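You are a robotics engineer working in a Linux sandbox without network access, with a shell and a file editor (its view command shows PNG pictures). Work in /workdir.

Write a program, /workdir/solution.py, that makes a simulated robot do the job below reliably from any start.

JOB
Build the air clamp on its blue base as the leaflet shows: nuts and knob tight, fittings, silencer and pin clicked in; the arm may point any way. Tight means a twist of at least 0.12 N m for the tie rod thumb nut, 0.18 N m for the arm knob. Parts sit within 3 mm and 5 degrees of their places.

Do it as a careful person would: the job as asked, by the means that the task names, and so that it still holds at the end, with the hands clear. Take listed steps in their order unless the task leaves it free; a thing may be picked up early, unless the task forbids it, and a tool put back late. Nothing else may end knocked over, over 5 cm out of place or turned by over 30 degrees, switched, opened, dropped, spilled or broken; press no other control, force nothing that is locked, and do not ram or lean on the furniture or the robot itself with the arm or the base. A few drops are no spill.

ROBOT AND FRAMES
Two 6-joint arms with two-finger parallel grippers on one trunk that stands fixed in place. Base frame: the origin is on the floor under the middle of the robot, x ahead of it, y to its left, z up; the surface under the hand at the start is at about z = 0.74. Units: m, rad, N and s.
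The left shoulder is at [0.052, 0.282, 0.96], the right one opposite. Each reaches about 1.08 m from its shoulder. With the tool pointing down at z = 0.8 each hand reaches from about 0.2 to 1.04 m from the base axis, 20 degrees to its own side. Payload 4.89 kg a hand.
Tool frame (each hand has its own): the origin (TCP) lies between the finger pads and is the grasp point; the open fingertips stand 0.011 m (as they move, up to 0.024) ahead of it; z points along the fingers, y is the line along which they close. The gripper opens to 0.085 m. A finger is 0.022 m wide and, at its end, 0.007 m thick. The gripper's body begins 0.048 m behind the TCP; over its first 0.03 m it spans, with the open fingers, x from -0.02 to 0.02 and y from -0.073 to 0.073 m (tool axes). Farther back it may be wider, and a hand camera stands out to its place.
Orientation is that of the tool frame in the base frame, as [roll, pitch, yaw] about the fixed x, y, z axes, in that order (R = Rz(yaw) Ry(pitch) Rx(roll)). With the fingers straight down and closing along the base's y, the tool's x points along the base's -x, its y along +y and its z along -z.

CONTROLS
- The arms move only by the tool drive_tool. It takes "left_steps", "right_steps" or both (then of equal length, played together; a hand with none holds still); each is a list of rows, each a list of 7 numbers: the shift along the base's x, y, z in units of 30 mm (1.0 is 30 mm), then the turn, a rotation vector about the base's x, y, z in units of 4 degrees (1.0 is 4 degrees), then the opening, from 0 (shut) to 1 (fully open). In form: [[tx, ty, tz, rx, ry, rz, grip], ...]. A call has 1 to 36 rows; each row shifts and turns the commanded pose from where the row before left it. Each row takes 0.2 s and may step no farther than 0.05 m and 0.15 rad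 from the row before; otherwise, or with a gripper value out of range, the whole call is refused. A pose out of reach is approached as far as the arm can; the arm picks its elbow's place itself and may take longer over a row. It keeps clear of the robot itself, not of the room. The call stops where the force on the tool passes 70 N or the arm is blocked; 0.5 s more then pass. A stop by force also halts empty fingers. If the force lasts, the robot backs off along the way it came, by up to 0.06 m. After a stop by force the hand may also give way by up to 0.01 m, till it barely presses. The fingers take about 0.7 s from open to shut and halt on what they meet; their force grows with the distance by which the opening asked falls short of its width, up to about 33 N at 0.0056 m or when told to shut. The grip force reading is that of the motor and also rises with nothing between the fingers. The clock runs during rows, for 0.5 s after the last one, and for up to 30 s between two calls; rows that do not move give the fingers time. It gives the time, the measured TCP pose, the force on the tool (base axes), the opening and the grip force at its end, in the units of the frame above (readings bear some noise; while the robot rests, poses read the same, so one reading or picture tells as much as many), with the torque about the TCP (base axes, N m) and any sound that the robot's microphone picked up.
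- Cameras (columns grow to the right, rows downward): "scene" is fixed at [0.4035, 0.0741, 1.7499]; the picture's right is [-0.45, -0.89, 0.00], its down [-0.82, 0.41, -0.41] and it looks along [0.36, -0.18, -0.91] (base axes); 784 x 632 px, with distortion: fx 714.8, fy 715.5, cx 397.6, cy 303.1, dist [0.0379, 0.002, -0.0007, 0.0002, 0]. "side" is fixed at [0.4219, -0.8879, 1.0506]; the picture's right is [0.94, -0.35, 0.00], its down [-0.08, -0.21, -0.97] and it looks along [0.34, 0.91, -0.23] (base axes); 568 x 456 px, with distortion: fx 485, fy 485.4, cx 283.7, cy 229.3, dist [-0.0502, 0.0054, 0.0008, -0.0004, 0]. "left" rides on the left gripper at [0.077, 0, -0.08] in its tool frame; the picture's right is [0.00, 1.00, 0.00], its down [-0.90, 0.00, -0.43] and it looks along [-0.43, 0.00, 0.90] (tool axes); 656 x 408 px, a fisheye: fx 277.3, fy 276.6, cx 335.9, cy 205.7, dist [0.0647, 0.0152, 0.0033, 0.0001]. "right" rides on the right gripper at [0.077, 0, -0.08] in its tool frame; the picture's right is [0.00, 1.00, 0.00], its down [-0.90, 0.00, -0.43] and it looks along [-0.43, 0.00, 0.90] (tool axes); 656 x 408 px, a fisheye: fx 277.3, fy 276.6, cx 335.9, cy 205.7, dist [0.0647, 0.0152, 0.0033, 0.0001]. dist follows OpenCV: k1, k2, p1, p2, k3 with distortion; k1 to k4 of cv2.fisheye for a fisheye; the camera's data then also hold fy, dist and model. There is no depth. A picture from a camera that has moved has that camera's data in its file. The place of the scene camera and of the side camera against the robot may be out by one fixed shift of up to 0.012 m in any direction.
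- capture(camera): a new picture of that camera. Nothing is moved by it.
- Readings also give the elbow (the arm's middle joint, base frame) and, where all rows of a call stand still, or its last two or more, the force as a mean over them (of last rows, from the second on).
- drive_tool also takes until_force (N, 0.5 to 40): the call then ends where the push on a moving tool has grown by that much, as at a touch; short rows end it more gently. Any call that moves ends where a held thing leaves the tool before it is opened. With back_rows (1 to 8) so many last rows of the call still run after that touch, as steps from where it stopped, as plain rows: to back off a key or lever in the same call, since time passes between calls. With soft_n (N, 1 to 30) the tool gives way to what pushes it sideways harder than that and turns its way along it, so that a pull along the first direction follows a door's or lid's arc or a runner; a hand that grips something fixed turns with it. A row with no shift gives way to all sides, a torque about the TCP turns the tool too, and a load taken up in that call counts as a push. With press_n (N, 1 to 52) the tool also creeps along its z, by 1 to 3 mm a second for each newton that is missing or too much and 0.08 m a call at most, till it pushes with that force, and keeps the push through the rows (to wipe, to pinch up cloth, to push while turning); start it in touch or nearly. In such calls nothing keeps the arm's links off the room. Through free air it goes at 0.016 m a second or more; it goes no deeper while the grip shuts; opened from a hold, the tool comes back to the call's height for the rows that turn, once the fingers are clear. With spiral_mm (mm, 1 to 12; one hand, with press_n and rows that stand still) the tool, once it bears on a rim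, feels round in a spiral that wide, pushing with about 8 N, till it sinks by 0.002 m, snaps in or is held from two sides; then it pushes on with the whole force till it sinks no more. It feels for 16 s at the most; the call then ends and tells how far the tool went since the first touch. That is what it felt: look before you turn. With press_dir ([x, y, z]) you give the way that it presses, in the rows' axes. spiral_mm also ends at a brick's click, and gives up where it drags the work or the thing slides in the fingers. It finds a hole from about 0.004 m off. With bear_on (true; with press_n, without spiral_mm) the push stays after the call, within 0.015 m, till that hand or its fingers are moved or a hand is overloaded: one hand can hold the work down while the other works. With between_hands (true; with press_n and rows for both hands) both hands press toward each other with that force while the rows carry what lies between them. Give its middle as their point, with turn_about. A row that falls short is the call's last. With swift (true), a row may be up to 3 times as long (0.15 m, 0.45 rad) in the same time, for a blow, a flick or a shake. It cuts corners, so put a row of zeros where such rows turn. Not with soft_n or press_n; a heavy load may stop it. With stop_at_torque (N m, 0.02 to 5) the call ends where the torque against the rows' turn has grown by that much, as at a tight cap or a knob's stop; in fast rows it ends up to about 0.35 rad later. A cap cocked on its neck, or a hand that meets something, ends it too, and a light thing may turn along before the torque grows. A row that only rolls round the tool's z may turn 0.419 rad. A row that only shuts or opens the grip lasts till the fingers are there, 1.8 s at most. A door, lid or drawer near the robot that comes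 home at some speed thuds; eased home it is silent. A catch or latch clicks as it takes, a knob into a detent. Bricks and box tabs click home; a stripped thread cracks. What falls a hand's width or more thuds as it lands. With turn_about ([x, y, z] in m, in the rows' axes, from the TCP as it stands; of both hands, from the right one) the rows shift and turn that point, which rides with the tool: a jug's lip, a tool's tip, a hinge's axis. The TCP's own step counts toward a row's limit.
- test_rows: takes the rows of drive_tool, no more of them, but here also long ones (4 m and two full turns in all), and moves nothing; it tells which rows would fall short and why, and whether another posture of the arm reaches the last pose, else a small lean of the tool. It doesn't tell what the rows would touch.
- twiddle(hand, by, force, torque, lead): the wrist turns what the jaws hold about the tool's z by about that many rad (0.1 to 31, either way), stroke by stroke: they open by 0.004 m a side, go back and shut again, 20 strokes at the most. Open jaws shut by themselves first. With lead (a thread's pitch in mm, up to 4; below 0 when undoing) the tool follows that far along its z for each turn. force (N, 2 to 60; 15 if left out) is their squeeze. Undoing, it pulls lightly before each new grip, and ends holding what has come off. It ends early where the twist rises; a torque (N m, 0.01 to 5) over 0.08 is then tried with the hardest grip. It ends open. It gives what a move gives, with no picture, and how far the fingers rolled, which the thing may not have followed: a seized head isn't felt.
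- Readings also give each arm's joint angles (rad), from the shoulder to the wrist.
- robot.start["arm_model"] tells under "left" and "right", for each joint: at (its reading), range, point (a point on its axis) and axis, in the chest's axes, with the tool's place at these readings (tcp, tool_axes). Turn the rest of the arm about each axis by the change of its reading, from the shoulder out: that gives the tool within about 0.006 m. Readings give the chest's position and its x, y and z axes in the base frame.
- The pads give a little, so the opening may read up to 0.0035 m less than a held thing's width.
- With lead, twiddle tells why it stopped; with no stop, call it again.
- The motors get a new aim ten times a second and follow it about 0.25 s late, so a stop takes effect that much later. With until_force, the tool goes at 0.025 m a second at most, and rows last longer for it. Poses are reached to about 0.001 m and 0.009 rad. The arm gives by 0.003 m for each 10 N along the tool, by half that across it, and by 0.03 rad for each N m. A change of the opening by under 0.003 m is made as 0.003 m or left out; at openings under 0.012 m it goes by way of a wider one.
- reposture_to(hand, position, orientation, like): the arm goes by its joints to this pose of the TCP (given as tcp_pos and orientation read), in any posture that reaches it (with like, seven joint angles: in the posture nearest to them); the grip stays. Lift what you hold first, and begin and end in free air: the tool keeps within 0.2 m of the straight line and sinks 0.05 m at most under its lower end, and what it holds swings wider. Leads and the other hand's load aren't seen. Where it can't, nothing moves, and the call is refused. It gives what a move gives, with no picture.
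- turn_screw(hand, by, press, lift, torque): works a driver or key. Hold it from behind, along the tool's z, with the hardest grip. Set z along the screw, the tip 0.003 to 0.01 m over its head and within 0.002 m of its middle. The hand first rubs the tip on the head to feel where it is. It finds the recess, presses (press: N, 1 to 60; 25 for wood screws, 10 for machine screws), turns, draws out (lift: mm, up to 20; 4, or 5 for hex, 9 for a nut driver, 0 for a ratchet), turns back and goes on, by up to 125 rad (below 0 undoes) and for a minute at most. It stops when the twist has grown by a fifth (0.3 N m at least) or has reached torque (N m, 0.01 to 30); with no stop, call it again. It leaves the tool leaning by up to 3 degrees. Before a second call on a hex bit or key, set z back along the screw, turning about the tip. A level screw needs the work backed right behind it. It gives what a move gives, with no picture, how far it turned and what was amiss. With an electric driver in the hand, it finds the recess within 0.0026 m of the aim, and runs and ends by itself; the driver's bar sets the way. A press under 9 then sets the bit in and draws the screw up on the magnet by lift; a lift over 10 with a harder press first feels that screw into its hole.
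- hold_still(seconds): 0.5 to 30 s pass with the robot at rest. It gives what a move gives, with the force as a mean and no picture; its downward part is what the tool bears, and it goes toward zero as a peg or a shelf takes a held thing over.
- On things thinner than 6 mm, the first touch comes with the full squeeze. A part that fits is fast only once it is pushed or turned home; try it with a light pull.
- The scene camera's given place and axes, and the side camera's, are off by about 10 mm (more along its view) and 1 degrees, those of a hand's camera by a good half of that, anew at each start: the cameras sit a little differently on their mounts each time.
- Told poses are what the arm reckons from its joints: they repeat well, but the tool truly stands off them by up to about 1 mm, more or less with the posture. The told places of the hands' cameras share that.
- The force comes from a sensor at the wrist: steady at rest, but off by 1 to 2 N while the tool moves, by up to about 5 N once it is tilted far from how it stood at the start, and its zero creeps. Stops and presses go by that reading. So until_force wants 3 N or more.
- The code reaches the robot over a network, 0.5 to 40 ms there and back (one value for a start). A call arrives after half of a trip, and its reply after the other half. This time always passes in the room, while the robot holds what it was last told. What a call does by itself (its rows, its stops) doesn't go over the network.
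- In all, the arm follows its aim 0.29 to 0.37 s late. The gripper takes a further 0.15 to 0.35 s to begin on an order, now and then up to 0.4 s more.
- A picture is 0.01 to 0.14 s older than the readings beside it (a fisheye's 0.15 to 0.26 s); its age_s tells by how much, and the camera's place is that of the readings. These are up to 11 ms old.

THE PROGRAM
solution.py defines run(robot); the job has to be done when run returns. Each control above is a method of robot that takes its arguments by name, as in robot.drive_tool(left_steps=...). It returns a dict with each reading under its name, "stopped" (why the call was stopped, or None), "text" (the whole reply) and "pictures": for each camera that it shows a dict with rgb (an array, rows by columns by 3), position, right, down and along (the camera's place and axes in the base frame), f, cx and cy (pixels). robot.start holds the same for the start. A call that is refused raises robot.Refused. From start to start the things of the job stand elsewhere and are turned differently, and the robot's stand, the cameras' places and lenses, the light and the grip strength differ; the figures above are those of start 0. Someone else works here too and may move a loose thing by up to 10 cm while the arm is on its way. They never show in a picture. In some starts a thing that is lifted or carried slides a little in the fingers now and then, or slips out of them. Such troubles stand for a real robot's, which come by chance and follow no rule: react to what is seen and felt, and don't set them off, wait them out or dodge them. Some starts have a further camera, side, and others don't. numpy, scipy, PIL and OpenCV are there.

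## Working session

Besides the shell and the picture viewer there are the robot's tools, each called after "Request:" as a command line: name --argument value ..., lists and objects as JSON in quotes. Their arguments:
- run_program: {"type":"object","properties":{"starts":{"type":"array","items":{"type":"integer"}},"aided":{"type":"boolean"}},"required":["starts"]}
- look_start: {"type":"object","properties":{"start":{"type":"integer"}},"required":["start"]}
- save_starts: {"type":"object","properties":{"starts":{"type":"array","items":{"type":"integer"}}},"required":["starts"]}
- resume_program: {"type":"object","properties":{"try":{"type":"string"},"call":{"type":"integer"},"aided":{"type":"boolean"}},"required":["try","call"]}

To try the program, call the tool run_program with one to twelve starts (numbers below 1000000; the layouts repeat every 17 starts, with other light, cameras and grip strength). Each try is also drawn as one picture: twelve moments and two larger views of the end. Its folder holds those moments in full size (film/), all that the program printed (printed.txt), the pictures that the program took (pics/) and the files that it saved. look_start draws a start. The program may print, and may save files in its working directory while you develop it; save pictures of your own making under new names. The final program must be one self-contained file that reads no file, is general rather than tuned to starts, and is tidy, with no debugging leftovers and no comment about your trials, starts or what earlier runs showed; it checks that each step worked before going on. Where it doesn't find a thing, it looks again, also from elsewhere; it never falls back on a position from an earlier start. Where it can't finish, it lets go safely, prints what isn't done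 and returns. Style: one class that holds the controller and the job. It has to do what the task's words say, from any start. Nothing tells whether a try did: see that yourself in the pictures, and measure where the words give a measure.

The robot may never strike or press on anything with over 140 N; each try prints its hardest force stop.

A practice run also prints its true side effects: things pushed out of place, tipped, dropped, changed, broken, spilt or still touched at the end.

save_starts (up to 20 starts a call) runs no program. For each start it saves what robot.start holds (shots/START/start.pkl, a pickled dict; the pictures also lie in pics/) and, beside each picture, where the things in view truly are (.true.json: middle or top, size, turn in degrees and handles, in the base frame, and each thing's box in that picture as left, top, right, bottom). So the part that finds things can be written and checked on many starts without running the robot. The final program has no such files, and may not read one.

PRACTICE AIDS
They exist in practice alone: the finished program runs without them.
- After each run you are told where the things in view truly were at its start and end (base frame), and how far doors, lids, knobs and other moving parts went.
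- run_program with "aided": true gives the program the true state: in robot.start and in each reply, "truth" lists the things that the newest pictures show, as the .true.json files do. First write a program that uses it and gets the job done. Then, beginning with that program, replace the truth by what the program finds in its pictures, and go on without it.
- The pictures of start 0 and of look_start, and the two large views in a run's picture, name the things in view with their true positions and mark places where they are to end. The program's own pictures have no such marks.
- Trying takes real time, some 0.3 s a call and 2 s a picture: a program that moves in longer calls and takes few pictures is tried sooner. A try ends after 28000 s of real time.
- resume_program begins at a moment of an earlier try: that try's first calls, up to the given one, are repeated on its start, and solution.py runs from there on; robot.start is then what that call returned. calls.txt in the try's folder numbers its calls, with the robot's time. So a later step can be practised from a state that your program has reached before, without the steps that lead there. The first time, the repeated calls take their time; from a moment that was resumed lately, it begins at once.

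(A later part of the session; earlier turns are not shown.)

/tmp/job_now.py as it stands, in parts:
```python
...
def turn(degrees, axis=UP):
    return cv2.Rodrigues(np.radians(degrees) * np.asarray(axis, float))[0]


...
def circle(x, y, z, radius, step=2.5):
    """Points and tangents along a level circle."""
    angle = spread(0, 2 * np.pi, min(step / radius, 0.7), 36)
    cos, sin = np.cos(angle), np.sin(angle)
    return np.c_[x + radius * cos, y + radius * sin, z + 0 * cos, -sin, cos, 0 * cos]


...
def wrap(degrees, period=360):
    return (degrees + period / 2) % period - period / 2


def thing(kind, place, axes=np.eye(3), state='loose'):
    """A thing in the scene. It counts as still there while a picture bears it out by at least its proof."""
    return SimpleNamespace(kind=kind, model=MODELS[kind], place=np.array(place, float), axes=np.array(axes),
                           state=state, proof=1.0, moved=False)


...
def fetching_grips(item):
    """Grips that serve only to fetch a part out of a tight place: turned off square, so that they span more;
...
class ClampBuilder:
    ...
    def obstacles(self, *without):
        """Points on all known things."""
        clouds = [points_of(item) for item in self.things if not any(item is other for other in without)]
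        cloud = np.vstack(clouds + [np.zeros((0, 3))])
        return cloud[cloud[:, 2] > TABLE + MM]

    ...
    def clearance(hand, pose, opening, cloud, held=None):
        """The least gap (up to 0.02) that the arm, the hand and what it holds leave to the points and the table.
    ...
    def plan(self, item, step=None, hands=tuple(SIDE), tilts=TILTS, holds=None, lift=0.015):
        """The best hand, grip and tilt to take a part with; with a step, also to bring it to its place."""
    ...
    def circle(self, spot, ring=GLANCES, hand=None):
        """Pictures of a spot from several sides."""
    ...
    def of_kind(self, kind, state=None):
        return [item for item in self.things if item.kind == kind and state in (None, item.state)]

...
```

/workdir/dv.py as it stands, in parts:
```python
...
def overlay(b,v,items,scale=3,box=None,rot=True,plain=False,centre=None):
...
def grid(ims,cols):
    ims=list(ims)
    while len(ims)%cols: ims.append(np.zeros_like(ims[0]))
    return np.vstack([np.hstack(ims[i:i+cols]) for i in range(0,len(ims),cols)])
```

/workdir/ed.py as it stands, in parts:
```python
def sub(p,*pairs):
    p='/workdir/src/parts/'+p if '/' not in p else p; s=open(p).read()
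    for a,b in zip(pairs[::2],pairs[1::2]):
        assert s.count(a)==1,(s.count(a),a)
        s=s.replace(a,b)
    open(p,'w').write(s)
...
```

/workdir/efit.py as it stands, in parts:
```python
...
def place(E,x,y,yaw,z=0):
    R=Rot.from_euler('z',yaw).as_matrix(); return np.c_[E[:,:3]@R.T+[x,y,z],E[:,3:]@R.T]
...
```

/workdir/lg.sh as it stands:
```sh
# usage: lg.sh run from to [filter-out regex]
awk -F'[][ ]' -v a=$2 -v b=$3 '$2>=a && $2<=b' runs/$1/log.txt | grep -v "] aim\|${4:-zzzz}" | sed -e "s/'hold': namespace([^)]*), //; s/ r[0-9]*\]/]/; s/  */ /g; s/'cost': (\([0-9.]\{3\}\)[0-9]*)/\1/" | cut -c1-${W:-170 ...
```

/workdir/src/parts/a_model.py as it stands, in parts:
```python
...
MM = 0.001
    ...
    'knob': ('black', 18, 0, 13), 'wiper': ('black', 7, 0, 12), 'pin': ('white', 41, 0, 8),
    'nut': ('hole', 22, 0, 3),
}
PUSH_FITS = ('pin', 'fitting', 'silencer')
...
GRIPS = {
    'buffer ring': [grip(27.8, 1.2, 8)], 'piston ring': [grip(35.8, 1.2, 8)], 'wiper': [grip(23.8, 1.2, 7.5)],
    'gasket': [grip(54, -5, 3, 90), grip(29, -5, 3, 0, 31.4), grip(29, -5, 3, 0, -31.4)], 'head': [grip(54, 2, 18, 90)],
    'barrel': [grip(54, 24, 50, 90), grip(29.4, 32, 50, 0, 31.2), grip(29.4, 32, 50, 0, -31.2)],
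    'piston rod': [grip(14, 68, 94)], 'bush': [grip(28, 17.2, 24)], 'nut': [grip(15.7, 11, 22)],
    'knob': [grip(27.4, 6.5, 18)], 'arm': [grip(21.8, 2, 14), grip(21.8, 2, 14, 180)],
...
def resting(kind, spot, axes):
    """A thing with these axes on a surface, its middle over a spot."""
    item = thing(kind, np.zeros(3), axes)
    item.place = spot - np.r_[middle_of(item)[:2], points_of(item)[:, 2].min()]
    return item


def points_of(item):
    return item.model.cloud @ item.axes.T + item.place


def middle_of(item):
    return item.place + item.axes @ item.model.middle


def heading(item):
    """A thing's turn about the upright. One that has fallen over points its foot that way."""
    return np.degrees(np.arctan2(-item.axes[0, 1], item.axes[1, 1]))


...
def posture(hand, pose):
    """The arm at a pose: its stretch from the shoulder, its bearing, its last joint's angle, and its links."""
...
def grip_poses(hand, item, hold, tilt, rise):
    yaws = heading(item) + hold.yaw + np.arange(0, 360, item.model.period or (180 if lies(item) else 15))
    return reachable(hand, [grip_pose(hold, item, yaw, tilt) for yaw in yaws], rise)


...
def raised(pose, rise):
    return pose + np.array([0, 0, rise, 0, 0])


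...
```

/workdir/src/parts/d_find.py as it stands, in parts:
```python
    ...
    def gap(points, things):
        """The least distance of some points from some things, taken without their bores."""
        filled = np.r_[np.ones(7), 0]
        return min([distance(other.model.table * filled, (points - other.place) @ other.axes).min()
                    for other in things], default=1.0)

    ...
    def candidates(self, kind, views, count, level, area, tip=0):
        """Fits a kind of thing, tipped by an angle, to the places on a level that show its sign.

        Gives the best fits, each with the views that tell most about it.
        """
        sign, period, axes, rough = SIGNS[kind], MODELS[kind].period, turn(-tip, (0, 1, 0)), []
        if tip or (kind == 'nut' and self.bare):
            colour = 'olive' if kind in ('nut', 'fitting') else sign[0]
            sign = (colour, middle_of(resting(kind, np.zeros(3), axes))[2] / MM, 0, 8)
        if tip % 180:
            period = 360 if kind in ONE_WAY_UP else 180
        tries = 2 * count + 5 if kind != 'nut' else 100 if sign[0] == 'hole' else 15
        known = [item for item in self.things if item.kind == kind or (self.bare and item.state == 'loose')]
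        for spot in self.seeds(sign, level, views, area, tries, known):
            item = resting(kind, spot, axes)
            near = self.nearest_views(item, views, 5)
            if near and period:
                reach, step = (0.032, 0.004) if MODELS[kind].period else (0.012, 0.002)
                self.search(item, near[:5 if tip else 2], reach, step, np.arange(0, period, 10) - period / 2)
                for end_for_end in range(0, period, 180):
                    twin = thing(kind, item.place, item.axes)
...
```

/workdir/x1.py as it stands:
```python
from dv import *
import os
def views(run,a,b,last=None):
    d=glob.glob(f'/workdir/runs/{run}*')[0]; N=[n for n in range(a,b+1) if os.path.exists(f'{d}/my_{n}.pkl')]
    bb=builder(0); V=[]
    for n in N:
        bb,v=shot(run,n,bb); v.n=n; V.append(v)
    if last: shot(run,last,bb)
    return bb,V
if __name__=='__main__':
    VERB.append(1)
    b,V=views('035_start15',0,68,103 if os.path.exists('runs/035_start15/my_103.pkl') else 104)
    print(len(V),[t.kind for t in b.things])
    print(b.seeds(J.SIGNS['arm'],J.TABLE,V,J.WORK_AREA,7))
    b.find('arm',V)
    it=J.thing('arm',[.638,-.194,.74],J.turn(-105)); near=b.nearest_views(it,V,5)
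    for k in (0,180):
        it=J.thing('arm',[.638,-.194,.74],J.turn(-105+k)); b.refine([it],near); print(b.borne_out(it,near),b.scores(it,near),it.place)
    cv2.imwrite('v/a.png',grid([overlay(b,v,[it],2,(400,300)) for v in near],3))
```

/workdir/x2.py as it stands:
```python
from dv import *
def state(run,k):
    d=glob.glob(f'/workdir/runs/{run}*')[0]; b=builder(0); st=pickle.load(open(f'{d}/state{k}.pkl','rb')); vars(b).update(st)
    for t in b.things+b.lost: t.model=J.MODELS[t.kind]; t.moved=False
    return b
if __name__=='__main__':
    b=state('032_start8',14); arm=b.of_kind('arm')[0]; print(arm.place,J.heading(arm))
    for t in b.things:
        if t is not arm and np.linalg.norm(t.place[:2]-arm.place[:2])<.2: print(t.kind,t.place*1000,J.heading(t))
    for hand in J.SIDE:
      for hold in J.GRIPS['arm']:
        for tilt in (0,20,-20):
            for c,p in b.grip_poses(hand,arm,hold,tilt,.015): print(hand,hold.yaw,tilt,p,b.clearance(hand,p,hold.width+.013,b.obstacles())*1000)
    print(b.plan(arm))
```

```bash
cd /workdir && python - <<'E'
from ed import *
sub('a_model.py',"    'nut': ('hole', 22, 0, 3),\n","    'nut': ('olive', 22, 3, 8),\n")
sub('d_find.py',"""        if tip or (kind == 'nut' and self.bare):
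            colour = 'olive' if kind in ('nut', 'fitting') else sign[0]
            sign = (colour, middle_of(resting(kind, np.zeros(3), axes))[2] / MM, 0, 8)
""","""        if tip:
            colour = 'olive' if kind == 'fitting' else sign[0]
            sign = (colour, middle_of(resting(kind, np.zeros(3), axes))[2] / MM, 0, 8)
""","""        tries = 2 * count + 5 if kind != 'nut' else 100 if sign[0] == 'hole' else 15
""","""        tries = 15 if kind == 'nut' else 2 * count + 5
""")
E
cat > a3.py <<'E'
from x2 import *
for run in ('041_start56','039_start39','038_start22'):
    b=state(run,2); it=b.of_kind('barrel')[0]; print(run,it.place*1000,J.heading(it))
    for t in b.things:
        if t is not it and b.gap(J.points_of(t),[it])<.12: print('  ',t.kind,t.place*1000,J.heading(t))
    cloud=b.obstacles()
    for hand in J.SIDE:
      for hold in J.GRIPS['barrel']:
        for tilt in J.TILTS:
            for c,p in J.grip_poses(hand,it,hold,tilt,.015):
                cl=[b.clearance(hand,J.raised(p,r),hold.span+.013,cloud)*1000 for r in (0,.012,.03)]
                if min(cl)>-6: print('    ',hand,hold.yaw,hold.aside,tilt,p,np.array(cl), round(J.posture(hand,J.raised(p,.015)).stretch,3))
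    print(b.plan(it))
E
python a3.py; cat y6.py
```

```text
041_start56 [1043.762  119.551  740.   ] 9.360860154372538
   leaflet [1061.186 -240.003  740.   ] -3.853361004981979
   gasket [901.998 143.788 754.   ] 0.034563229414290075
   gasket rack [858.996 144.399 740.   ] -0.7931936637656346
     left 0 0.0312 30 [ 1.031  0.149  0.798  9.361 30.   ] [ 1.431  6.047 17.928] 0.803
     left 0 0.0312 34 [ 1.03   0.149  0.797  9.361 34.   ] [ 1.05   6.014 17.734] 0.792
     left 0 0.0312 38 [ 1.029  0.149  0.797  9.361 38.   ] [-0.027  5.839 17.528] 0.783
     left 0 0.0312 42 [ 1.028  0.149  0.797  9.361 42.   ] [-1.234  5.562 17.307] 0.775
     left 0 0.0312 46 [ 1.027  0.148  0.796  9.361 46.   ] [-1.715  5.083 17.069] 0.769
     left 0 0.0312 -46 [   1.037    0.087    0.796 -170.639  -46.   ] [-1.715  5.083 17.069] 0.801
     left 0 0.0312 -52 [   1.035    0.086    0.795 -170.639  -52.   ] [-2.625  4.021 16.682] 0.795
     left 0 0.0312 -58 [   1.033    0.086    0.794 -170.639  -58.   ] [-2.625  2.798 16.259] 0.793
     left 0 -0.0312 46 [ 1.037  0.087  0.796  9.361 46.   ] [-1.715  5.083 17.069] 0.801
     left 0 -0.0312 -34 [   1.03     0.149    0.797 -170.639  -34.   ] [ 1.05   6.014 17.734] 0.792
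     left 0 -0.0312 -40 [   1.029    0.149    0.797 -170.639  -40.   ] [-0.617  5.711 17.42 ] 0.779
     left 0 -0.0312 -46 [   1.027    0.148    0.796 -170.639  -46.   ] [-1.715  5.083 17.069] 0.769
     left 0 -0.0312 -52 [   1.025    0.148    0.795 -170.639  -52.   ] [-2.625  4.021 16.682] 0.763
     left 0 -0.0312 -58 [   1.023    0.148    0.794 -170.639  -58.   ] [-2.625  2.798 16.259] 0.76
None
039_start39 [1042.149  119.543  740.   ] 9.300961648935655
   leaflet [1055.967 -238.277  740.   ] -3.7449364784356827
   gasket [900.66 144.   754.  ] 0.027939502027392333
   gasket rack [857.769 144.707 740.   ] 179.2965487964355
     left 0 0.0312 30 [ 1.03   0.149  0.798  9.301 30.   ] [ 1.431  6.047 17.928] 0.801
     left 0 0.0312 34 [ 1.029  0.149  0.797  9.301 34.   ] [ 1.05   6.014 17.734] 0.791
     left 0 0.0312 38 [ 1.028  0.149  0.797  9.301 38.   ] [-0.027  5.839 17.528] 0.782
     left 0 0.0312 42 [ 1.026  0.149  0.797  9.301 42.   ] [-1.234  5.562 17.307] 0.774
     left 0 0.0312 46 [ 1.025  0.148  0.796  9.301 46.   ] [-1.715  5.083 17.069] 0.768
     left 0 0.0312 -46 [   1.035    0.087    0.796 -170.699  -46.   ] [-1.715  5.083 17.069] 0.8
     left 0 0.0312 -52 [   1.033    0.086    0.795 -170.699  -52.   ] [-2.625  4.021 16.682] 0.794
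     left 0 0.0312 -58 [   1.031    0.086    0.794 -170.699  -58.   ] [-2.625  2.798 16.259] 0.792
     left 0 -0.0312 42 [ 1.037  0.087  0.797  9.301 42.   ] [-1.234  5.562 17.307] 0.806
     left 0 -0.0312 46 [ 1.035  0.087  0.796  9.301 46.   ] [-1.715  5.083 17.069] 0.8
     left 0 -0.0312 -28 [   1.03     0.149    0.798 -170.699  -28.   ] [ 1.569  5.994 18.024] 0.807
     left 0 -0.0312 -34 [   1.029    0.149    0.797 -170.699  -34.   ] [ 1.05   6.014 17.734] 0.791
     left 0 -0.0312 -40 [   1.027    0.149    0.797 -170.699  -40.   ] [-0.617  5.711 17.42 ] 0.778
     left 0 -0.0312 -46 [   1.025    0.148    0.796 -170.699  -46.   ] [-1.715  5.083 17.069] 0.768
     left 0 -0.0312 -52 [   1.023    0.148    0.795 -170.699  -52.   ] [-2.625  4.021 16.682] 0.761
     left 0 -0.0312 -58 [   1.021    0.148    0.794 -170.699  -58.   ] [-2.625  2.798 16.259] 0.759
namespace(cost=np.float64(8.386766823873835), item=namespace(kind='barrel', model=namespace(solids=(namespace(colour='grey', z0=0, z1=50, half=(27, 45.9), radii=None, at=(0, 0), bore=19.8, holes=[(-19, -36, 3.25), (19, -36, 3.25), (19, 36, 3.25), (-19, 36, 3.25)], squares=()),), table=array([[0.   , 0.   , 0.025, 0.027, 0.046, 0.025, 1.   , 0.02 ]]), edges=array([[-0.026, -0.046,  0.   ,  1.   ,  0.   ,  0.   ],
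       [-0.022, -0.046,  0.   ,  1.   ,  0.   ,  0.   ],
       [-0.019, -0.046,  0.   ,  1.   ,  0.   ,  0.   ],
       ...,
       [ 0.018, -0.008,  0.05 ,  0.423,  0.906,  0.   ],
       [ 0.019, -0.005,  0.05 ,  0.259,  0.966,  0.   ],
       [ 0.02 , -0.002,  0.05 ,  0.087,  0.996,  0.   ]], shape=(364, 6)), skin=array([[-0.025, -0.044,  0.   ],
       [-0.025, -0.028,  0.   ],
       [-0.025, -0.012,  0.05 ],
       [-0.025,  0.008,  0.   ],
       [-0.025,  0.024,  0.   ],
       [-0.025,  0.04 ,  0.05 ],
       [-0.021, -0.028,  0.   ],
       [-0.021, -0.012,  0.05 ],
       [-0.021,  0.024,  0.05 ],
       [-0.017, -0.044,  0.   ],
       [-0.017, -0.024,  0.05 ],
       [-0.017,  0.02 ,  0.05 ],
       [-0.017,  0.044,  0.   ],
       [-0.013, -0.032,  0.05 ],
       [-0.013,  0.024,  0.   ],
       [-0.013,  0.04 ,  0.   ],
       [-0.01 , -0.036,  0.05 ],
       [-0.01 ,  0.028,  0.   ],
       [-0.01 ,  0.044,  0.   ],
       [-0.006, -0.032,  0.05 ],
       [-0.006,  0.032,  0.   ],
       [-0.002, -0.044,  0.05 ],
       [-0.002, -0.028,  0.05 ],
       [-0.002,  0.036,  0.   ],
       [ 0.002, -0.04 ,  0.05 ],
       [ 0.002, -0.024,  0.05 ],
       [ 0.002,  0.04 ,  0.   ],
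       [ 0.006, -0.036,  0.05 ],
       [ 0.006,  0.028,  0.   ],
       [ 0.006,  0.044,  0.   ],
       [ 0.01 , -0.032,  0.05 ],
       [ 0.01 ,  0.032,  0.   ],
       [ 0.013, -0.044,  0.   ],
       [ 0.013, -0.028,  0.05 ],
       [ 0.013,  0.028,  0.   ],
       [ 0.013,  0.044,  0.05 ],
       [ 0.017, -0.028,  0.05 ],
       [ 0.017,  0.02 ,  0.   ],
       [ 0.017,  0.04 ,  0.05 ],
       [ 0.021, -0.028,  0.   ],
       [ 0.021, -0.012,  0.   ],
       [ 0.021,  0.024,  0.05 ],
       [ 0.025, -0.044,  0.   ],
       [ 0.025, -0.028,  0.   ],
       [ 0.025, -0.012,  0.05 ],
       [ 0.025,  0.008,  0.   ],
       [ 0.025,  0.024,  0.05 ],
       [ 0.025,  0.04 ,  0.05 ],
       [-0.027, -0.044,  0.027],
       [-0.027, -0.04 ,  0.015],
       [-0.027, -0.04 ,  0.048],
       [-0.027, -0.036,  0.035],
       [-0.027, -0.032,  0.023],
       [-0.027, -0.028,  0.01 ],
       [-0.027, -0.028,  0.044],
       [-0.027, -0.024,  0.031],
       [-0.027, -0.02 ,  0.019],
       [-0.027, -0.016,  0.002],
       [-0.027, -0.016,  0.04 ],
       [-0.027, -0.012,  0.027],
       [-0.027, -0.008,  0.015],
       [-0.027, -0.008,  0.048],
       [-0.027, -0.004,  0.035],
       [-0.027,  0.   ,  0.023],
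       [-0.027,  0.004,  0.006],
       [-0.027,  0.004,  0.044],
       [-0.027,  0.008,  0.031],
       [-0.027,  0.012,  0.019],
       [-0.027,  0.016,  0.002],
       [-0.027,  0.016,  0.04 ],
       [-0.027,  0.02 ,  0.027],
       [-0.027,  0.024,  0.01 ],
       [-0.027,  0.024,  0.048],
       [-0.027,  0.028,  0.035],
       [-0.027,  0.032,  0.023],
       [-0.027,  0.036,  0.006],
       [-0.027,  0.036,  0.044],
       [-0.027,  0.04 ,  0.031],
       [-0.027,  0.044,  0.019],
       [ 0.027, -0.044,  0.002],
       [ 0.027, -0.044,  0.04 ],
       [ 0.027, -0.04 ,  0.027],
       [ 0.027, -0.036,  0.01 ],
       [ 0.027, -0.036,  0.048],
       [ 0.027, -0.032,  0.035],
       [ 0.027, -0.028,  0.023],
       [ 0.027, -0.024,  0.006],
       [ 0.027, -0.024,  0.044],
       [ 0.027, -0.02 ,  0.031],
       [ 0.027, -0.016,  0.015],
       [ 0.027, -0.012,  0.002],
       [ 0.027, -0.012,  0.04 ],
       [ 0.027, -0.008,  0.027],
       [ 0.027, -0.004,  0.01 ],
       [ 0.027, -0.004,  0.048],
       [ 0.027,  0.   ,  0.035],
       [ 0.027,  0.004,  0.019],
       [ 0.027,  0.008,  0.006],
       [ 0.027,  0.008,  0.044],
       [ 0.027,  0.012,  0.031],
       [ 0.027,  0.016,  0.015],
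       [ 0.027,  0.02 ,  0.002],
       [ 0.027,  0.02 ,  0.04 ],
       [ 0.027,  0.024,  0.023],
       [ 0.027,  0.028,  0.01 ],
       [ 0.027,  0.028,  0.048],
       [ 0.027,  0.032,  0.035],
       [ 0.027,  0.036,  0.019],
       [ 0.027,  0.04 ,  0.006],
       [ 0.027,  0.04 ,  0.044],
       [ 0.027,  0.044,  0.027],
       [-0.025, -0.046,  0.015],
       [-0.025,  0.046,  0.002],
       [-0.025,  0.046,  0.04 ],
       [-0.021, -0.046,  0.023],
       [-0.021,  0.046,  0.01 ],
       [-0.021,  0.046,  0.048],
       [-0.017, -0.046,  0.035],
       [-0.017,  0.046,  0.019],
       [-0.013, -0.046,  0.006],
       [-0.013, -0.046,  0.044],
       [-0.013,  0.046,  0.027],
       [-0.01 , -0.046,  0.015],
       [-0.01 ,  0.046,  0.002],
       [-0.01 ,  0.046,  0.04 ],
       [-0.006, -0.046,  0.023],
       [-0.006,  0.046,  0.01 ],
       [-0.006,  0.046,  0.048],
       [-0.002, -0.046,  0.031],
       [-0.002,  0.046,  0.019],
       [ 0.002, -0.046,  0.006],
       [ 0.002, -0.046,  0.044],
       [ 0.002,  0.046,  0.027],
       [ 0.006, -0.046,  0.015],
       [ 0.006,  0.046,  0.002],
       [ 0.006,  0.046,  0.035],
       [ 0.01 , -0.046,  0.023],
       [ 0.01 ,  0.046,  0.01 ],
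       [ 0.01 ,  0.046,  0.048],
       [ 0.013, -0.046,  0.031],
       [ 0.013,  0.046,  0.019],
       [ 0.017, -0.046,  0.006],
       [ 0.017, -0.046,  0.04 ],
       [ 0.017,  0.046,  0.027],
       [ 0.021, -0.046,  0.015],
       [ 0.021,  0.046,  0.002],
       [ 0.021,  0.046,  0.035],
       [ 0.025, -0.046,  0.023],
       [ 0.025,  0.046,  0.01 ],
       [ 0.025,  0.046,  0.048]]), colours=array(['grey', 'grey', 'grey', 'grey', 'grey', 'grey', 'grey', 'grey', 'grey', 'grey', 'grey', 'grey', 'grey', 'grey', 'grey', 'grey', 'grey', 'grey', 'grey', 'grey', 'grey', 'grey', 'grey', 'grey',
       'grey', 'grey', 'grey', 'grey', 'grey', 'grey', 'grey', 'grey', 'grey', 'grey', 'grey', 'grey', 'grey', 'grey', 'grey', 'grey', 'grey', 'grey', 'grey', 'grey', 'grey', 'grey', 'grey', 'grey',
       'grey', 'grey', 'grey', 'grey', 'grey', 'grey', 'grey', 'grey', 'grey', 'grey', 'grey', 'grey', 'grey', 'grey', 'grey', 'grey', 'grey', 'grey', 'grey', 'grey', 'grey', 'grey', 'grey', 'grey',
       'grey', 'grey', 'grey', 'grey', 'grey', 'grey', 'grey', 'grey', 'grey', 'grey', 'grey', 'grey', 'grey', 'grey', 'grey', 'grey', 'grey', 'grey', 'grey', 'grey', 'grey', 'grey', 'grey', 'grey',
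       'grey', 'grey', 'grey', 'grey', 'grey', 'grey', 'grey', 'grey', 'grey', 'grey', 'grey', 'grey', 'grey', 'grey', 'grey', 'grey', 'grey', 'grey', 'grey', 'grey', 'grey', 'grey', 'grey', 'grey',
       'grey', 'grey', 'grey', 'grey', 'grey', 'grey', 'grey', 'grey', 'grey', 'grey', 'grey', 'grey', 'grey', 'grey', 'grey', 'grey', 'grey', 'grey', 'grey', 'grey', 'grey', 'grey', 'grey', 'grey',
       'grey', 'grey', 'grey', 'grey', 'grey', 'grey'], dtype='<U4'), cloud=array([[-0.025, -0.044,  0.   ],
       [-0.025, -0.044,  0.05 ],
       [-0.025, -0.04 ,  0.   ],
       ...,
       [ 0.018, -0.008,  0.05 ],
       [ 0.019, -0.005,  0.05 ],
       [ 0.02 , -0.002,  0.05 ]], shape=(1664, 3)), period=180, height=np.float64(0.05), radius=np.float64(0.05325232389295325), middle=array([0.   , 0.   , 0.025]), lying=90), place=array([1.042, 0.12 , 0.74 ]), axes=array([[ 0.987, -0.162, -0.   ],
       [ 0.162,  0.987, -0.   ],
       [ 0.   ,  0.   ,  1.   ]]), state='loose', proof=1, moved=False), hand='left', hold=namespace(width=0.0294, span=0.0294, low=0.032, top=0.05, yaw=0, aside=-0.0312, ahead=0), take=array([   1.03 ,    0.149,    0.798, -170.699,  -28.   ]), put=None, short=0)
038_start22 [1041.419  119.063  740.   ] 9.342689831913573
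   leaflet [1055.037 -238.271  740.   ] -3.7016098850441153
   gasket [899.931 143.441 754.   ] 0.10755072676873195
   gasket rack [856.958 144.194 740.   ] -0.8182481388079949
     left 0 0.0312 30 [ 1.029  0.149  0.798  9.343 30.   ] [ 1.431  6.047 17.928] 0.801
     left 0 0.0312 34 [ 1.028  0.148  0.797  9.343 34.   ] [ 1.05   6.014 17.734] 0.79
     left 0 0.0312 38 [ 1.027  0.148  0.797  9.343 38.   ] [-0.027  5.839 17.528] 0.781
     left 0 0.0312 42 [ 1.026  0.148  0.797  9.343 42.   ] [-1.234  5.562 17.307] 0.773
     left 0 0.0312 46 [ 1.024  0.148  0.796  9.343 46.   ] [-1.715  5.083 17.069] 0.767
     left 0 0.0312 -46 [   1.035    0.086    0.796 -170.657  -46.   ] [-1.715  5.083 17.069] 0.799
     left 0 0.0312 -52 [   1.033    0.086    0.795 -170.657  -52.   ] [-2.625  4.021 16.682] 0.793
     left 0 0.0312 -58 [   1.031    0.086    0.794 -170.657  -58.   ] [-2.625  2.798 16.259] 0.791
     left 0 -0.0312 42 [ 1.036  0.087  0.797  9.343 42.   ] [-1.234  5.562 17.307] 0.805
     left 0 -0.0312 46 [ 1.035  0.086  0.796  9.343 46.   ] [-1.715  5.083 17.069] 0.799
     left 0 -0.0312 -28 [   1.029    0.149    0.798 -170.657  -28.   ] [ 1.569  5.994 18.024] 0.806
     left 0 -0.0312 -34 [   1.028    0.148    0.797 -170.657  -34.   ] [ 1.05   6.014 17.734] 0.79
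     left 0 -0.0312 -40 [   1.026    0.148    0.797 -170.657  -40.   ] [-0.617  5.711 17.42 ] 0.777
     left 0 -0.0312 -46 [   1.024    0.148    0.796 -170.657  -46.   ] [-1.715  5.083 17.069] 0.767
     left 0 -0.0312 -52 [   1.023    0.148    0.795 -170.657  -52.   ] [-2.625  4.021 16.682] 0.761
     left 0 -0.0312 -58 [   1.021    0.147    0.794 -170.657  -58.   ] [-2.625  2.798 16.259] 0.758
namespace(cost=np.float64(8.377741557193875), item=namespace(kind='barrel', model=namespace(solids=(namespace(colour='grey', z0=0, z1=50, half=(27, 45.9), radii=None, at=(0, 0), bore=19.8, holes=[(-19, -36, 3.25), (19, -36, 3.25), (19, 36, 3.25), (-19, 36, 3.25)], squares=()),), table=array([[0.   , 0.   , 0.025, 0.027, 0.046, 0.025, 1.   , 0.02 ]]), edges=array([[-0.026, -0.046,  0.   ,  1.   ,  0.   ,  0.   ],
       [-0.022, -0.046,  0.   ,  1.   ,  0.   ,  0.   ],
       [-0.019, -0.046,  0.   ,  1.   ,  0.   ,  0.   ],
       ...,
       [ 0.018, -0.008,  0.05 ,  0.423,  0.906,  0.   ],
       [ 0.019, -0.005,  0.05 ,  0.259,  0.966,  0.   ],
       [ 0.02 , -0.002,  0.05 ,  0.087,  0.996,  0.   ]], shape=(364, 6)), skin=array([[-0.025, -0.044,  0.   ],
       [-0.025, -0.028,  0.   ],
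       [-0.025, -0.012,  0.05 ],
       [-0.025,  0.008,  0.   ],
       [-0.025,  0.024,  0.   ],
       [-0.025,  0.04 ,  0.05 ],
       [-0.021, -0.028,  0.   ],
       [-0.021, -0.012,  0.05 ],
       [-0.021,  0.024,  0.05 ],
       [-0.017, -0.044,  0.   ],
       [-0.017, -0.024,  0.05 ],
       [-0.017,  0.02 ,  0.05 ],
       [-0.017,  0.044,  0.   ],
       [-0.013, -0.032,  0.05 ],
       [-0.013,  0.024,  0.   ],
       [-0.013,  0.04 ,  0.   ],
       [-0.01 , -0.036,  0.05 ],
       [-0.01 ,  0.028,  0.   ],
       [-0.01 ,  0.044,  0.   ],
       [-0.006, -0.032,  0.05 ],
       [-0.006,  0.032,  0.   ],
       [-0.002, -0.044,  0.05 ],
       [-0.002, -0.028,  0.05 ],
       [-0.002,  0.036,  0.   ],
       [ 0.002, -0.04 ,  0.05 ],
       [ 0.002, -0.024,  0.05 ],
       [ 0.002,  0.04 ,  0.   ],
       [ 0.006, -0.036,  0.05 ],
       [ 0.006,  0.028,  0.   ],
       [ 0.006,  0.044,  0.   ],
       [ 0.01 , -0.032,  0.05 ],
       [ 0.01 ,  0.032,  0.   ],
       [ 0.013, -0.044,  0.   ],
       [ 0.013, -0.028,  0.05 ],
       [ 0.013,  0.028,  0.   ],
       [ 0.013,  0.044,  0.05 ],
       [ 0.017, -0.028,  0.05 ],
       [ 0.017,  0.02 ,  0.   ],
       [ 0.017,  0.04 ,  0.05 ],
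       [ 0.021, -0.028,  0.   ],
       [ 0.021, -0.012,  0.   ],
       [ 0.021,  0.024,  0.05 ],
       [ 0.025, -0.044,  0.   ],
       [ 0.025, -0.028,  0.   ],
       [ 0.025, -0.012,  0.05 ],
       [ 0.025,  0.008,  0.   ],
       [ 0.025,  0.024,  0.05 ],
       [ 0.025,  0.04 ,  0.05 ],
       [-0.027, -0.044,  0.027],
       [-0.027, -0.04 ,  0.015],
       [-0.027, -0.04 ,  0.048],
       [-0.027, -0.036,  0.035],
       [-0.027, -0.032,  0.023],
       [-0.027, -0.028,  0.01 ],
       [-0.027, -0.028,  0.044],
       [-0.027, -0.024,  0.031],
       [-0.027, -0.02 ,  0.019],
       [-0.027, -0.016,  0.002],
       [-0.027, -0.016,  0.04 ],
       [-0.027, -0.012,  0.027],
       [-0.027, -0.008,  0.015],
       [-0.027, -0.008,  0.048],
       [-0.027, -0.004,  0.035],
       [-0.027,  0.   ,  0.023],
       [-0.027,  0.004,  0.006],
       [-0.027,  0.004,  0.044],
       [-0.027,  0.008,  0.031],
       [-0.027,  0.012,  0.019],
       [-0.027,  0.016,  0.002],
       [-0.027,  0.016,  0.04 ],
       [-0.027,  0.02 ,  0.027],
       [-0.027,  0.024,  0.01 ],
       [-0.027,  0.024,  0.048],
       [-0.027,  0.028,  0.035],
       [-0.027,  0.032,  0.023],
       [-0.027,  0.036,  0.006],
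       [-0.027,  0.036,  0.044],
       [-0.027,  0.04 ,  0.031],
       [-0.027,  0.044,  0.019],
       [ 0.027, -0.044,  0.002],
       [ 0.027, -0.044,  0.04 ],
       [ 0.027, -0.04 ,  0.027],
       [ 0.027, -0.036,  0.01 ],
       [ 0.027, -0.036,  0.048],
       [ 0.027, -0.032,  0.035],
       [ 0.027, -0.028,  0.023],
       [ 0.027, -0.024,  0.006],
       [ 0.027, -0.024,  0.044],
       [ 0.027, -0.02 ,  0.031],
       [ 0.027, -0.016,  0.015],
       [ 0.027, -0.012,  0.002],
       [ 0.027, -0.012,  0.04 ],
       [ 0.027, -0.008,  0.027],
       [ 0.027, -0.004,  0.01 ],
       [ 0.027, -0.004,  0.048],
       [ 0.027,  0.   ,  0.035],
       [ 0.027,  0.004,  0.019],
       [ 0.027,  0.008,  0.006],
       [ 0.027,  0.008,  0.044],
       [ 0.027,  0.012,  0.031],
       [ 0.027,  0.016,  0.015],
       [ 0.027,  0.02 ,  0.002],
       [ 0.027,  0.02 ,  0.04 ],
       [ 0.027,  0.024,  0.023],
       [ 0.027,  0.028,  0.01 ],
       [ 0.027,  0.028,  0.048],
       [ 0.027,  0.032,  0.035],
       [ 0.027,  0.036,  0.019],
       [ 0.027,  0.04 ,  0.006],
       [ 0.027,  0.04 ,  0.044],
       [ 0.027,  0.044,  0.027],
       [-0.025, -0.046,  0.015],
       [-0.025,  0.046,  0.002],
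       [-0.025,  0.046,  0.04 ],
       [-0.021, -0.046,  0.023],
       [-0.021,  0.046,  0.01 ],
       [-0.021,  0.046,  0.048],
       [-0.017, -0.046,  0.035],
       [-0.017,  0.046,  0.019],
       [-0.013, -0.046,  0.006],
       [-0.013, -0.046,  0.044],
       [-0.013,  0.046,  0.027],
       [-0.01 , -0.046,  0.015],
       [-0.01 ,  0.046,  0.002],
       [-0.01 ,  0.046,  0.04 ],
       [-0.006, -0.046,  0.023],
       [-0.006,  0.046,  0.01 ],
       [-0.006,  0.046,  0.048],
       [-0.002, -0.046,  0.031],
       [-0.002,  0.046,  0.019],
       [ 0.002, -0.046,  0.006],
       [ 0.002, -0.046,  0.044],
       [ 0.002,  0.046,  0.027],
       [ 0.006, -0.046,  0.015],
       [ 0.006,  0.046,  0.002],
       [ 0.006,  0.046,  0.035],
       [ 0.01 , -0.046,  0.023],
       [ 0.01 ,  0.046,  0.01 ],
       [ 0.01 ,  0.046,  0.048],
       [ 0.013, -0.046,  0.031],
       [ 0.013,  0.046,  0.019],
       [ 0.017, -0.046,  0.006],
       [ 0.017, -0.046,  0.04 ],
       [ 0.017,  0.046,  0.027],
       [ 0.021, -0.046,  0.015],
       [ 0.021,  0.046,  0.002],
       [ 0.021,  0.046,  0.035],
       [ 0.025, -0.046,  0.023],
       [ 0.025,  0.046,  0.01 ],
       [ 0.025,  0.046,  0.048]]), colours=array(['grey', 'grey', 'grey', 'grey', 'grey', 'grey', 'grey', 'grey', 'grey', 'grey', 'grey', 'grey', 'grey', 'grey', 'grey', 'grey', 'grey', 'grey', 'grey', 'grey', 'grey', 'grey', 'grey', 'grey',
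       'grey', 'grey', 'grey', 'grey', 'grey', 'grey', 'grey', 'grey', 'grey', 'grey', 'grey', 'grey', 'grey', 'grey', 'grey', 'grey', 'grey', 'grey', 'grey', 'grey', 'grey', 'grey', 'grey', 'grey',
       'grey', 'grey', 'grey', 'grey', 'grey', 'grey', 'grey', 'grey', 'grey', 'grey', 'grey', 'grey', 'grey', 'grey', 'grey', 'grey', 'grey', 'grey', 'grey', 'grey', 'grey', 'grey', 'grey', 'grey',
       'grey', 'grey', 'grey', 'grey', 'grey', 'grey', 'grey', 'grey', 'grey', 'grey', 'grey', 'grey', 'grey', 'grey', 'grey', 'grey', 'grey', 'grey', 'grey', 'grey', 'grey', 'grey', 'grey', 'grey',
       'grey', 'grey', 'grey', 'grey', 'grey', 'grey', 'grey', 'grey', 'grey', 'grey', 'grey', 'grey', 'grey', 'grey', 'grey', 'grey', 'grey', 'grey', 'grey', 'grey', 'grey', 'grey', 'grey', 'grey',
       'grey', 'grey', 'grey', 'grey', 'grey', 'grey', 'grey', 'grey', 'grey', 'grey', 'grey', 'grey', 'grey', 'grey', 'grey', 'grey', 'grey', 'grey', 'grey', 'grey', 'grey', 'grey', 'grey', 'grey',
       'grey', 'grey', 'grey', 'grey', 'grey', 'grey'], dtype='<U4'), cloud=array([[-0.025, -0.044,  0.   ],
       [-0.025, -0.044,  0.05 ],
       [-0.025, -0.04 ,  0.   ],
       ...,
       [ 0.018, -0.008,  0.05 ],
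       [ 0.019, -0.005,  0.05 ],
       [ 0.02 , -0.002,  0.05 ]], shape=(1664, 3)), period=180, height=np.float64(0.05), radius=np.float64(0.05325232389295325), middle=array([0.   , 0.   , 0.025]), lying=90), place=array([1.041, 0.119, 0.74 ]), axes=array([[ 0.987, -0.162, -0.   ],
       [ 0.162,  0.987, -0.   ],
       [ 0.   ,  0.   ,  1.   ]]), state='loose', proof=1, moved=False), hand='left', hold=namespace(width=0.0294, span=0.0294, low=0.032, top=0.05, yaw=0, aside=-0.0312, ahead=0), take=array([   1.029,    0.149,    0.798, -170.657,  -28.   ]), put=None, short=0)
from fake import *
rng=np.random.default_rng(1); b=prepared('036_start14'); base=b.base; mode=sys.argv[1]
def scene(y,k):
    base.place[1]=y; b.things=[base,J.thing('leaflet',[1.05,y,.74],J.turn(-57,(0,1,0)),'fixed')]
    for st in J.STEPS[:k]: b.things.append(b.target_of(st))
if mode=='big':
  for kind in ('barrel','head','arm'):
    bad=[];N=0
    while N<60:
        y=rng.choice([.04,-.01,-.06,-.11,-.16]); scene(y,0)
        it=J.thing(kind,[rng.uniform(.94,1.0),y+rng.uniform(-.13,.13),.74],J.turn(rng.uniform(-180,180)))
        if b.gap(J.points_of(it),b.things)<.015: continue
        N+=1; b.things.append(it)
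        if not b.plan(it) and not b.plan(it,holds=J.fetching_grips(it)): bad.append((y,round(it.place[0],3),round(it.place[1]-y,3),round(J.heading(it))))
    print(kind,len(bad),'of',N,[tuple(map(float,x)) for x in bad],flush=True)
else:
  for kind,k,tip in (('nut',11,90),('nut',11,0),('fitting',17,None),('knob',15,0),('piston ring',4,0),('wiper',9,0)):
    bad=[];N=0
    while N<40:
        y=rng.choice([.04,-.01,-.06,-.11,-.16]); scene(y,k)
        it=J.resting(kind,np.array([rng.uniform(.74,1.02),y+rng.uniform(-.14,.14),.74]),J.turn(rng.uniform(-180,180))@J.turn(-(J.MODELS[kind].lying if tip is None else tip),(0,1,0)))
        if b.gap(J.points_of(it),b.things)<.0: continue
        N+=1; b.things.append(it)
        if not b.plan(it) and not b.plan(it,holds=J.fetching_grips(it)): m=J.middle_of(it); bad.append((y,round(m[0],3),round(m[1]-y,3),round(J.heading(it)),round(1000*b.gap(J.points_of(it),b.things[:1]))))
    print(kind,tip,len(bad),'of',N,[tuple(map(float,x)) for x in bad],flush=True)
```

```bash
cd /workdir && cat > a4.py <<'E'
from x2 import *
import os
P={}
seen=set()
for d in sorted(glob.glob('runs/04[01]_start*')):
    s=int(d.split('start')[1])%17
    if s in seen or not os.path.exists(d+'/state0.pkl'): continue
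    seen.add(s); b=state(os.path.basename(d),0)
    for t in b.things: P.setdefault(t.kind,[]).append((*t.place[:2],J.heading(t),s))
print(len(seen))
import matplotlib; matplotlib.use('Agg')
E
sed -i '$d' a4.py; cat >> a4.py <<'E'
im=np.full((700,1400,3),255,np.uint8)
for k,v in P.items():
    v=np.array(v); print(k,'x',v[:,0].min().round(3),v[:,0].max().round(3),'y',v[:,1].min().round(3),v[:,1].max().round(3))
    if k in('leaflet','gasket','fitting','silencer'): continue
    for x,y,h,s in v:
        c=(int(700-y*1000),int(700-(x-.5)*1000)); col={'base':(255,0,0),'barrel':(0,0,255),'head':(255,128,0),'arm':(0,128,255)}.get(k,(0,160,0) if 'rack' in k else (0,0,0)); cv2.circle(im,c,4,col,-1)
cv2.imwrite('v/a.png',im); pickle.dump(P,open('layouts.pkl','wb'))
E
python a4.py
```

```text
17
base x 0.863 0.865 y -0.16 0.04
leaflet x 0.983 1.077 y -0.24 0.141
gasket x 0.81 0.907 y 0.144 0.349
gasket rack x 0.854 0.864 y 0.144 0.348
silencer x 0.723 0.724 y -0.49 -0.29
fitting x 0.723 0.724 y -0.45 -0.209
fitting rack x 0.723 0.724 y -0.43 -0.229
head x 0.65 0.913 y -0.213 0.444
arm x 0.638 0.995 y -0.369 0.218
buffer ring x 0.615 1.053 y -0.262 0.47
piston ring x 0.674 0.96 y -0.011 0.493
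piston rod x 0.639 0.983 y -0.347 0.486
bush x 0.63 0.987 y -0.575 -0.048
barrel x 0.696 1.044 y -0.071 0.292
knob x 0.638 0.987 y -0.463 0.011
wiper x 0.617 0.987 y -0.47 0.058
pin x 0.619 1.048 y -0.425 0.131
nut x 0.622 1.059 y -0.545 0.214
```

View /workdir/v/a.png

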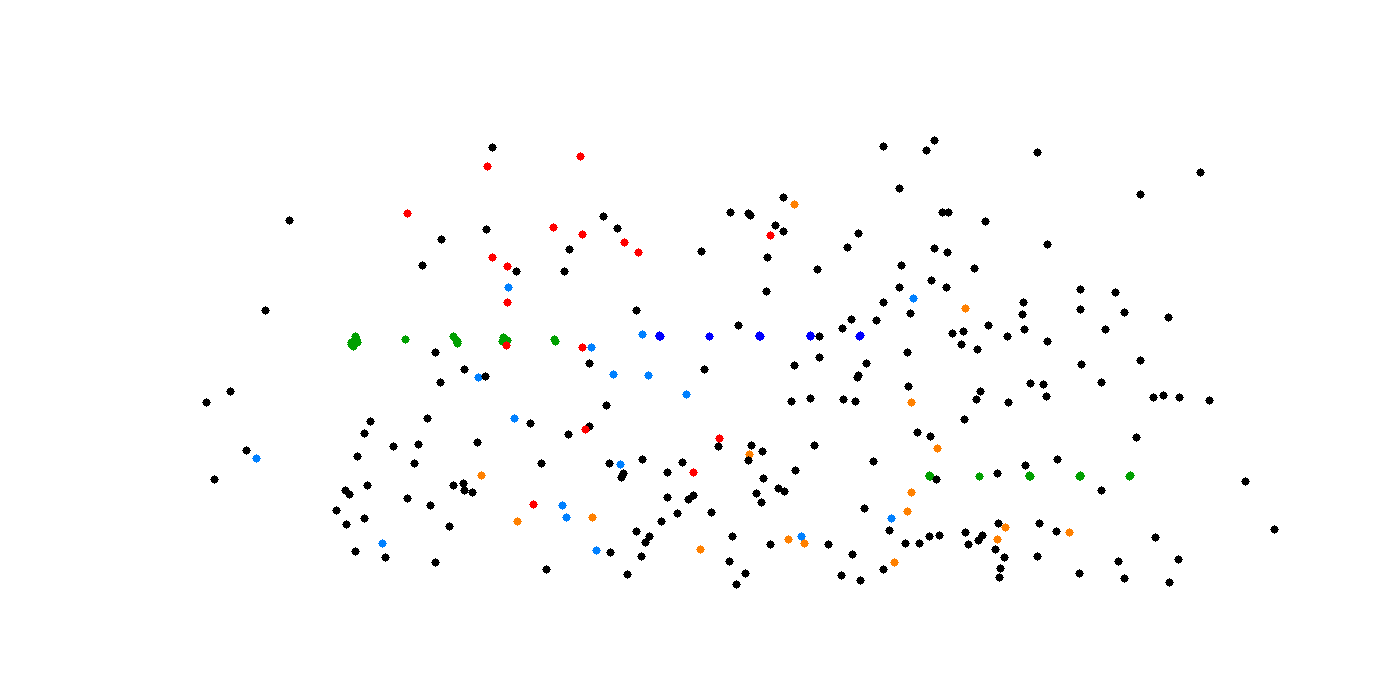

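```bash
cd /workdir && cat > a5.py <<'E'
from x2 import *
b=state('041_start56',0); base=b.base; low=float(sys.argv[1])
J.GRIPS['barrel'][1].low=J.GRIPS['barrel'][2].low=low/1000
def scene(y,ly):
    base.place[1]=y; b.things=[base,J.thing('leaflet',[1.06,ly,.74],J.turn(-57,(0,1,0)),'fixed')]
for kind in sys.argv[2:]:
    rng=np.random.default_rng(1); bad=[];N=0; C=[]
    while N<80:
        y=rng.choice([.04,-.01,-.06,-.11,-.16]); scene(y,y+rng.uniform(-.1,.1))
        it=J.thing(kind,[rng.uniform(.98,1.065),rng.uniform(-.35,.35),.74],J.turn(rng.uniform(-180,180)))
        if b.gap(J.points_of(it),b.things)<.03: continue
        N+=1; b.things.append(it); p=b.plan(it) or b.plan(it,holds=J.fetching_grips(it))
        if not p: bad.append((round(it.place[0],3),round(it.place[1],3),round(J.wrap(J.heading(it),180)),round(b.gap(J.points_of(it),b.things[1:2]),3)))
    print(kind,low,len(bad),'of',N,[tuple(map(float,x)) for x in bad],flush=True)
E
(python a5.py 32 barrel head > /tmp/o0 & python a5.py 37 barrel arm > /tmp/o1; wait); cat /tmp/o0 /tmp/o1
```

```text
barrel 32.0 1 of 80 [(1.06, 0.177, -44.0, 0.159)]
head 32.0 3 of 80 [(1.05, 0.219, -27.0, 0.096), (1.029, 0.203, -16.0, 0.068), (1.054, 0.279, -4.0, 0.1)]
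barrel 37.0 0 of 80 []
arm 37.0 1 of 80 [(0.988, 0.092, 42.0, 0.033)]
```

```bash
cd /workdir && sed -i 's/grip(29.4, 32, 50, 0, 31.2), grip(29.4, 32, 50, 0, -31.2)/grip(29.4, 36, 50, 0, 31.2), grip(29.4, 36, 50, 0, -31.2)/' src/parts/a_model.py && grep -n "FORCED\|TROUBLE" runs/041_start55/log.txt | head -20; grep -n "FORCED\|TROUBLE" runs/041_start65/log.txt | head -20
```

```text
105:[178 389s r504] TROUBLE the head is not where it was
124:[207 455s r574] FORCED DROP bush 11 19
126:[211 461s r580] TROUBLE the bush slipped out of the fingers
133:[224 502s r635] TROUBLE the fingers met something over the bush
141:[243 558s r711] TROUBLE the fingers met something over the bush
149:[262 615s r779] TROUBLE the fingers met something over the bush
157:[281 672s r843] TROUBLE the fingers met something over the bush
165:[300 729s r901] TROUBLE the fingers met something over the bush
173:[319 787s r954] TROUBLE the fingers met something over the bush
34:[91 207s r298] FORCED DROP gasket 11 23
37:[95 213s r304] TROUBLE the gasket slipped out of the fingers
92:[174 390s r480] FORCED DROP buffer ring 3 18
94:[178 394s r483] TROUBLE the buffer ring slipped out of the fingers
113:[207 448s r545] FORCED DROP gasket 7 25
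116:[211 454s r550] TROUBLE the gasket slipped out of the fingers
293:[600 1293s r1797] FORCED DROP silencer 8 24
295:[604 1298s r1801] TROUBLE the silencer slipped out of the fingers
304:[619 1327s r1828] TROUBLE there is no free spot for the silencer
305:[619 1327s r1832] TROUBLE there is no free spot for the silencer
306:[619 1327s r1835] TROUBLE there is no free spot for the silencer
307:[619 1327s r1837] TROUBLE there is no free spot for the silencer
308:[619 1327s r1840] TROUBLE there is no free spot for the silencer
309:[619 1327s r1843] TROUBLE there is no free spot for the silencer
```

```bash
cd /workdir && W=250 ./lg.sh 041_start55 200 245; echo; W=250 ./lg.sh 041_start65 598 640; ls runs/041_start55/my_2[12]*.png
```

```text
[200 442s] follow head 1 [-0.117 -0.772 0. ] -0.11 2.42
[200 442s] truth-est (([ 0.148, -0.411, -0. ]), 90.0, 0)
[200 442s] seated head -1.50 3.17
[200 442s] === STEP 8 bush MB 328
[200 442s] plan bush [ 0.646 -0.152 0.74 ] 0.32 right take [ 0.646 -0.152 0.781 15.001 0. ] put [ 0.864 -0.061 0.865 14.949 0. ] 0 aside 0.00
[202 449s] confirm bush 2.69 [ 0.148 0.123 -0. ] 0.00
[205 454s] gripped bush 27.60 28.00
[206 454s] truth-est (([-0.168, -0.285, -0.001]), -82.0, 0)
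[206 454s] slide bush -0.09 2.56
[207 455s] FORCED DROP bush 11 19
[211 461s] LOST bush [ 0.784 -0.095 0.884] [([0.748, -0.074, 0.753], -48.0, 76)]
[211 461s] TROUBLE the bush slipped out of the fingers
[219 476s] confirm nut 1.88 [-0.442 0.193 -0. ] -0.00
[219 476s] confirm nut 1.49 [0.079 0.089 0. ] -0.00
[219 476s] fallen bush [((1.68), ([745., -75., 753.]), 76)]
[219 476s] plan bush [ 0.758 -0.069 0.75 ] 7.27 right take [ 0.724 -0.084 0.771 23.02 34. ] put None 0 aside 0.00
[221 498s] confirm bush 1.95 [0.202 0.767 0. ] 24.23
[224 502s] LOST bush [ 0.759 -0.068 0.75 ] [([0.748, -0.074, 0.753], -48.0, 76)]
[224 502s] TROUBLE the fingers met something over the bush
[232 517s] confirm nut 2.31 [-0.088 0.045 -0. ] -0.00
[232 517s] confirm nut 1.59 [ 0.25 0.197 -0. ] -0.00
[232 517s] fallen bush [((1.89), ([745., -75., 753.]), 76)]
[238 540s] follow head 3 [-0.328 -0.435 -0. ] -0.46 2.60
[238 540s] plan bush [ 0.758 -0.069 0.75 ] 6.81 right take [ 0.725 -0.084 0.771 23.038 30. ] put None 0 aside 0.00
[240 554s] confirm bush 2.02 [0.901 0.357 0. ] 22.58
[243 558s] LOST bush [ 0.759 -0.069 0.75 ] [([0.748, -0.074, 0.753], -48.0, 76)]
[243 558s] TROUBLE the fingers met something over the bush

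[598 1291s] gripped silencer 14.10 13.80
[599 1291s] truth-est None
[599 1291s] slide silencer 0 0.56
[600 1293s] FORCED DROP silencer 8 24
[604 1298s] LOST silencer [ 0.754 -0.28 0.826] []
[604 1298s] TROUBLE the silencer slipped out of the fingers
[612 1312s] confirm fitting 0.99 [ 0.11 0.165 -0. ] 0.00
[612 1312s] confirm fitting 1.09 [ 0.083 0.131 -0. ] 0.00
[612 1312s] fallen silencer [((1.78), ([ 885., -315., 756.]), 180)]
[612 1312s] plan silencer [ 0.885 -0.315 0.777] 13.75 right take [ 0.879 -0.315 0.782 -0.414 30. ] put None 0 aside 0.00
[614 1321s] confirm silencer 2.04 [-0.959 0.604 -0. ] -0.51
[617 1326s] gripped silencer 14.10 13.80
[618 1326s] truth-est None
[618 1326s] slide silencer 0.13 1.37
[619 1327s] TROUBLE there is no free spot for the silencer
[619 1327s] TROUBLE there is no free spot for the silencer
[619 1327s] TROUBLE there is no free spot for the silencer
[619 1327s] TROUBLE there is no free spot for the silencer
[619 1327s] TROUBLE there is no free spot for the silencer
[619 1327s] TROUBLE there is no free spot for the silencer
runs/041_start55/my_215.png
runs/041_start55/my_217.png
runs/041_start55/my_219.png
runs/041_start55/my_22.png
runs/041_start55/my_221.png
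runs/041_start55/my_228.png
```

```bash
cd /workdir && cat > a6.py <<'E'
from x1 import *
b,V=views('041_start55',215,221,221); it=b.of_kind('bush')[0]
ims=[overlay(b,v,[it],3,(400,400),plain=True) for v in V]
for t in b.things:
    if t is not it and b.gap(J.points_of(t),[it])<.09: print(t.kind,(t.place*1000).round(),t.state)
p=b.plan(it); print(p.hand,p.take,p.cost,[b.clearance(p.hand,J.raised(p.take,r),p.hold.span+.013,b.obstacles())*1000 for r in (0,.005,.01,.015,.02,.03)])
b,V=views('041_start65',608,618,614); it=b.of_kind('silencer')[0]
ims+=[overlay(b,v,[it],3,(400,400),plain=True) for v in V[:4]]
cv2.imwrite('v/a.png',grid(ims,4))
E
python a6.py; sed -n '221,225p' runs/041_start55/calls.txt | cut -c1-400
```

```text
base [864. -61. 740.] fixed
gasket [864. -61. 766.] built
buffer ring [864. -61. 766.] built
piston ring [864. -61. 788.] inside
piston rod [864. -61. 774.] inside
barrel [864. -61. 769.] built
nut [708. -85. 740.] loose
nut [740. -49. 740.] loose
221 498.1 s capture
222 499.4 s drive_tool
223 501.5 s drive_tool
224 501.5 s capture
225 502.9 s drive_toolTraceback (most recent call last):
  File "/workdir/a6.py", line 6, in <module>
    p=b.plan(it); print(p.hand,p.take,p.cost,[b.clearance(p.hand,J.raised(p.take,r),p.hold.span+.013,b.obstacles())*1000 for r in (0,.005,.01,.015,.02,.03)])
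                        ^^^^^^
AttributeError: 'NoneType' object has no attribute 'hand'
```

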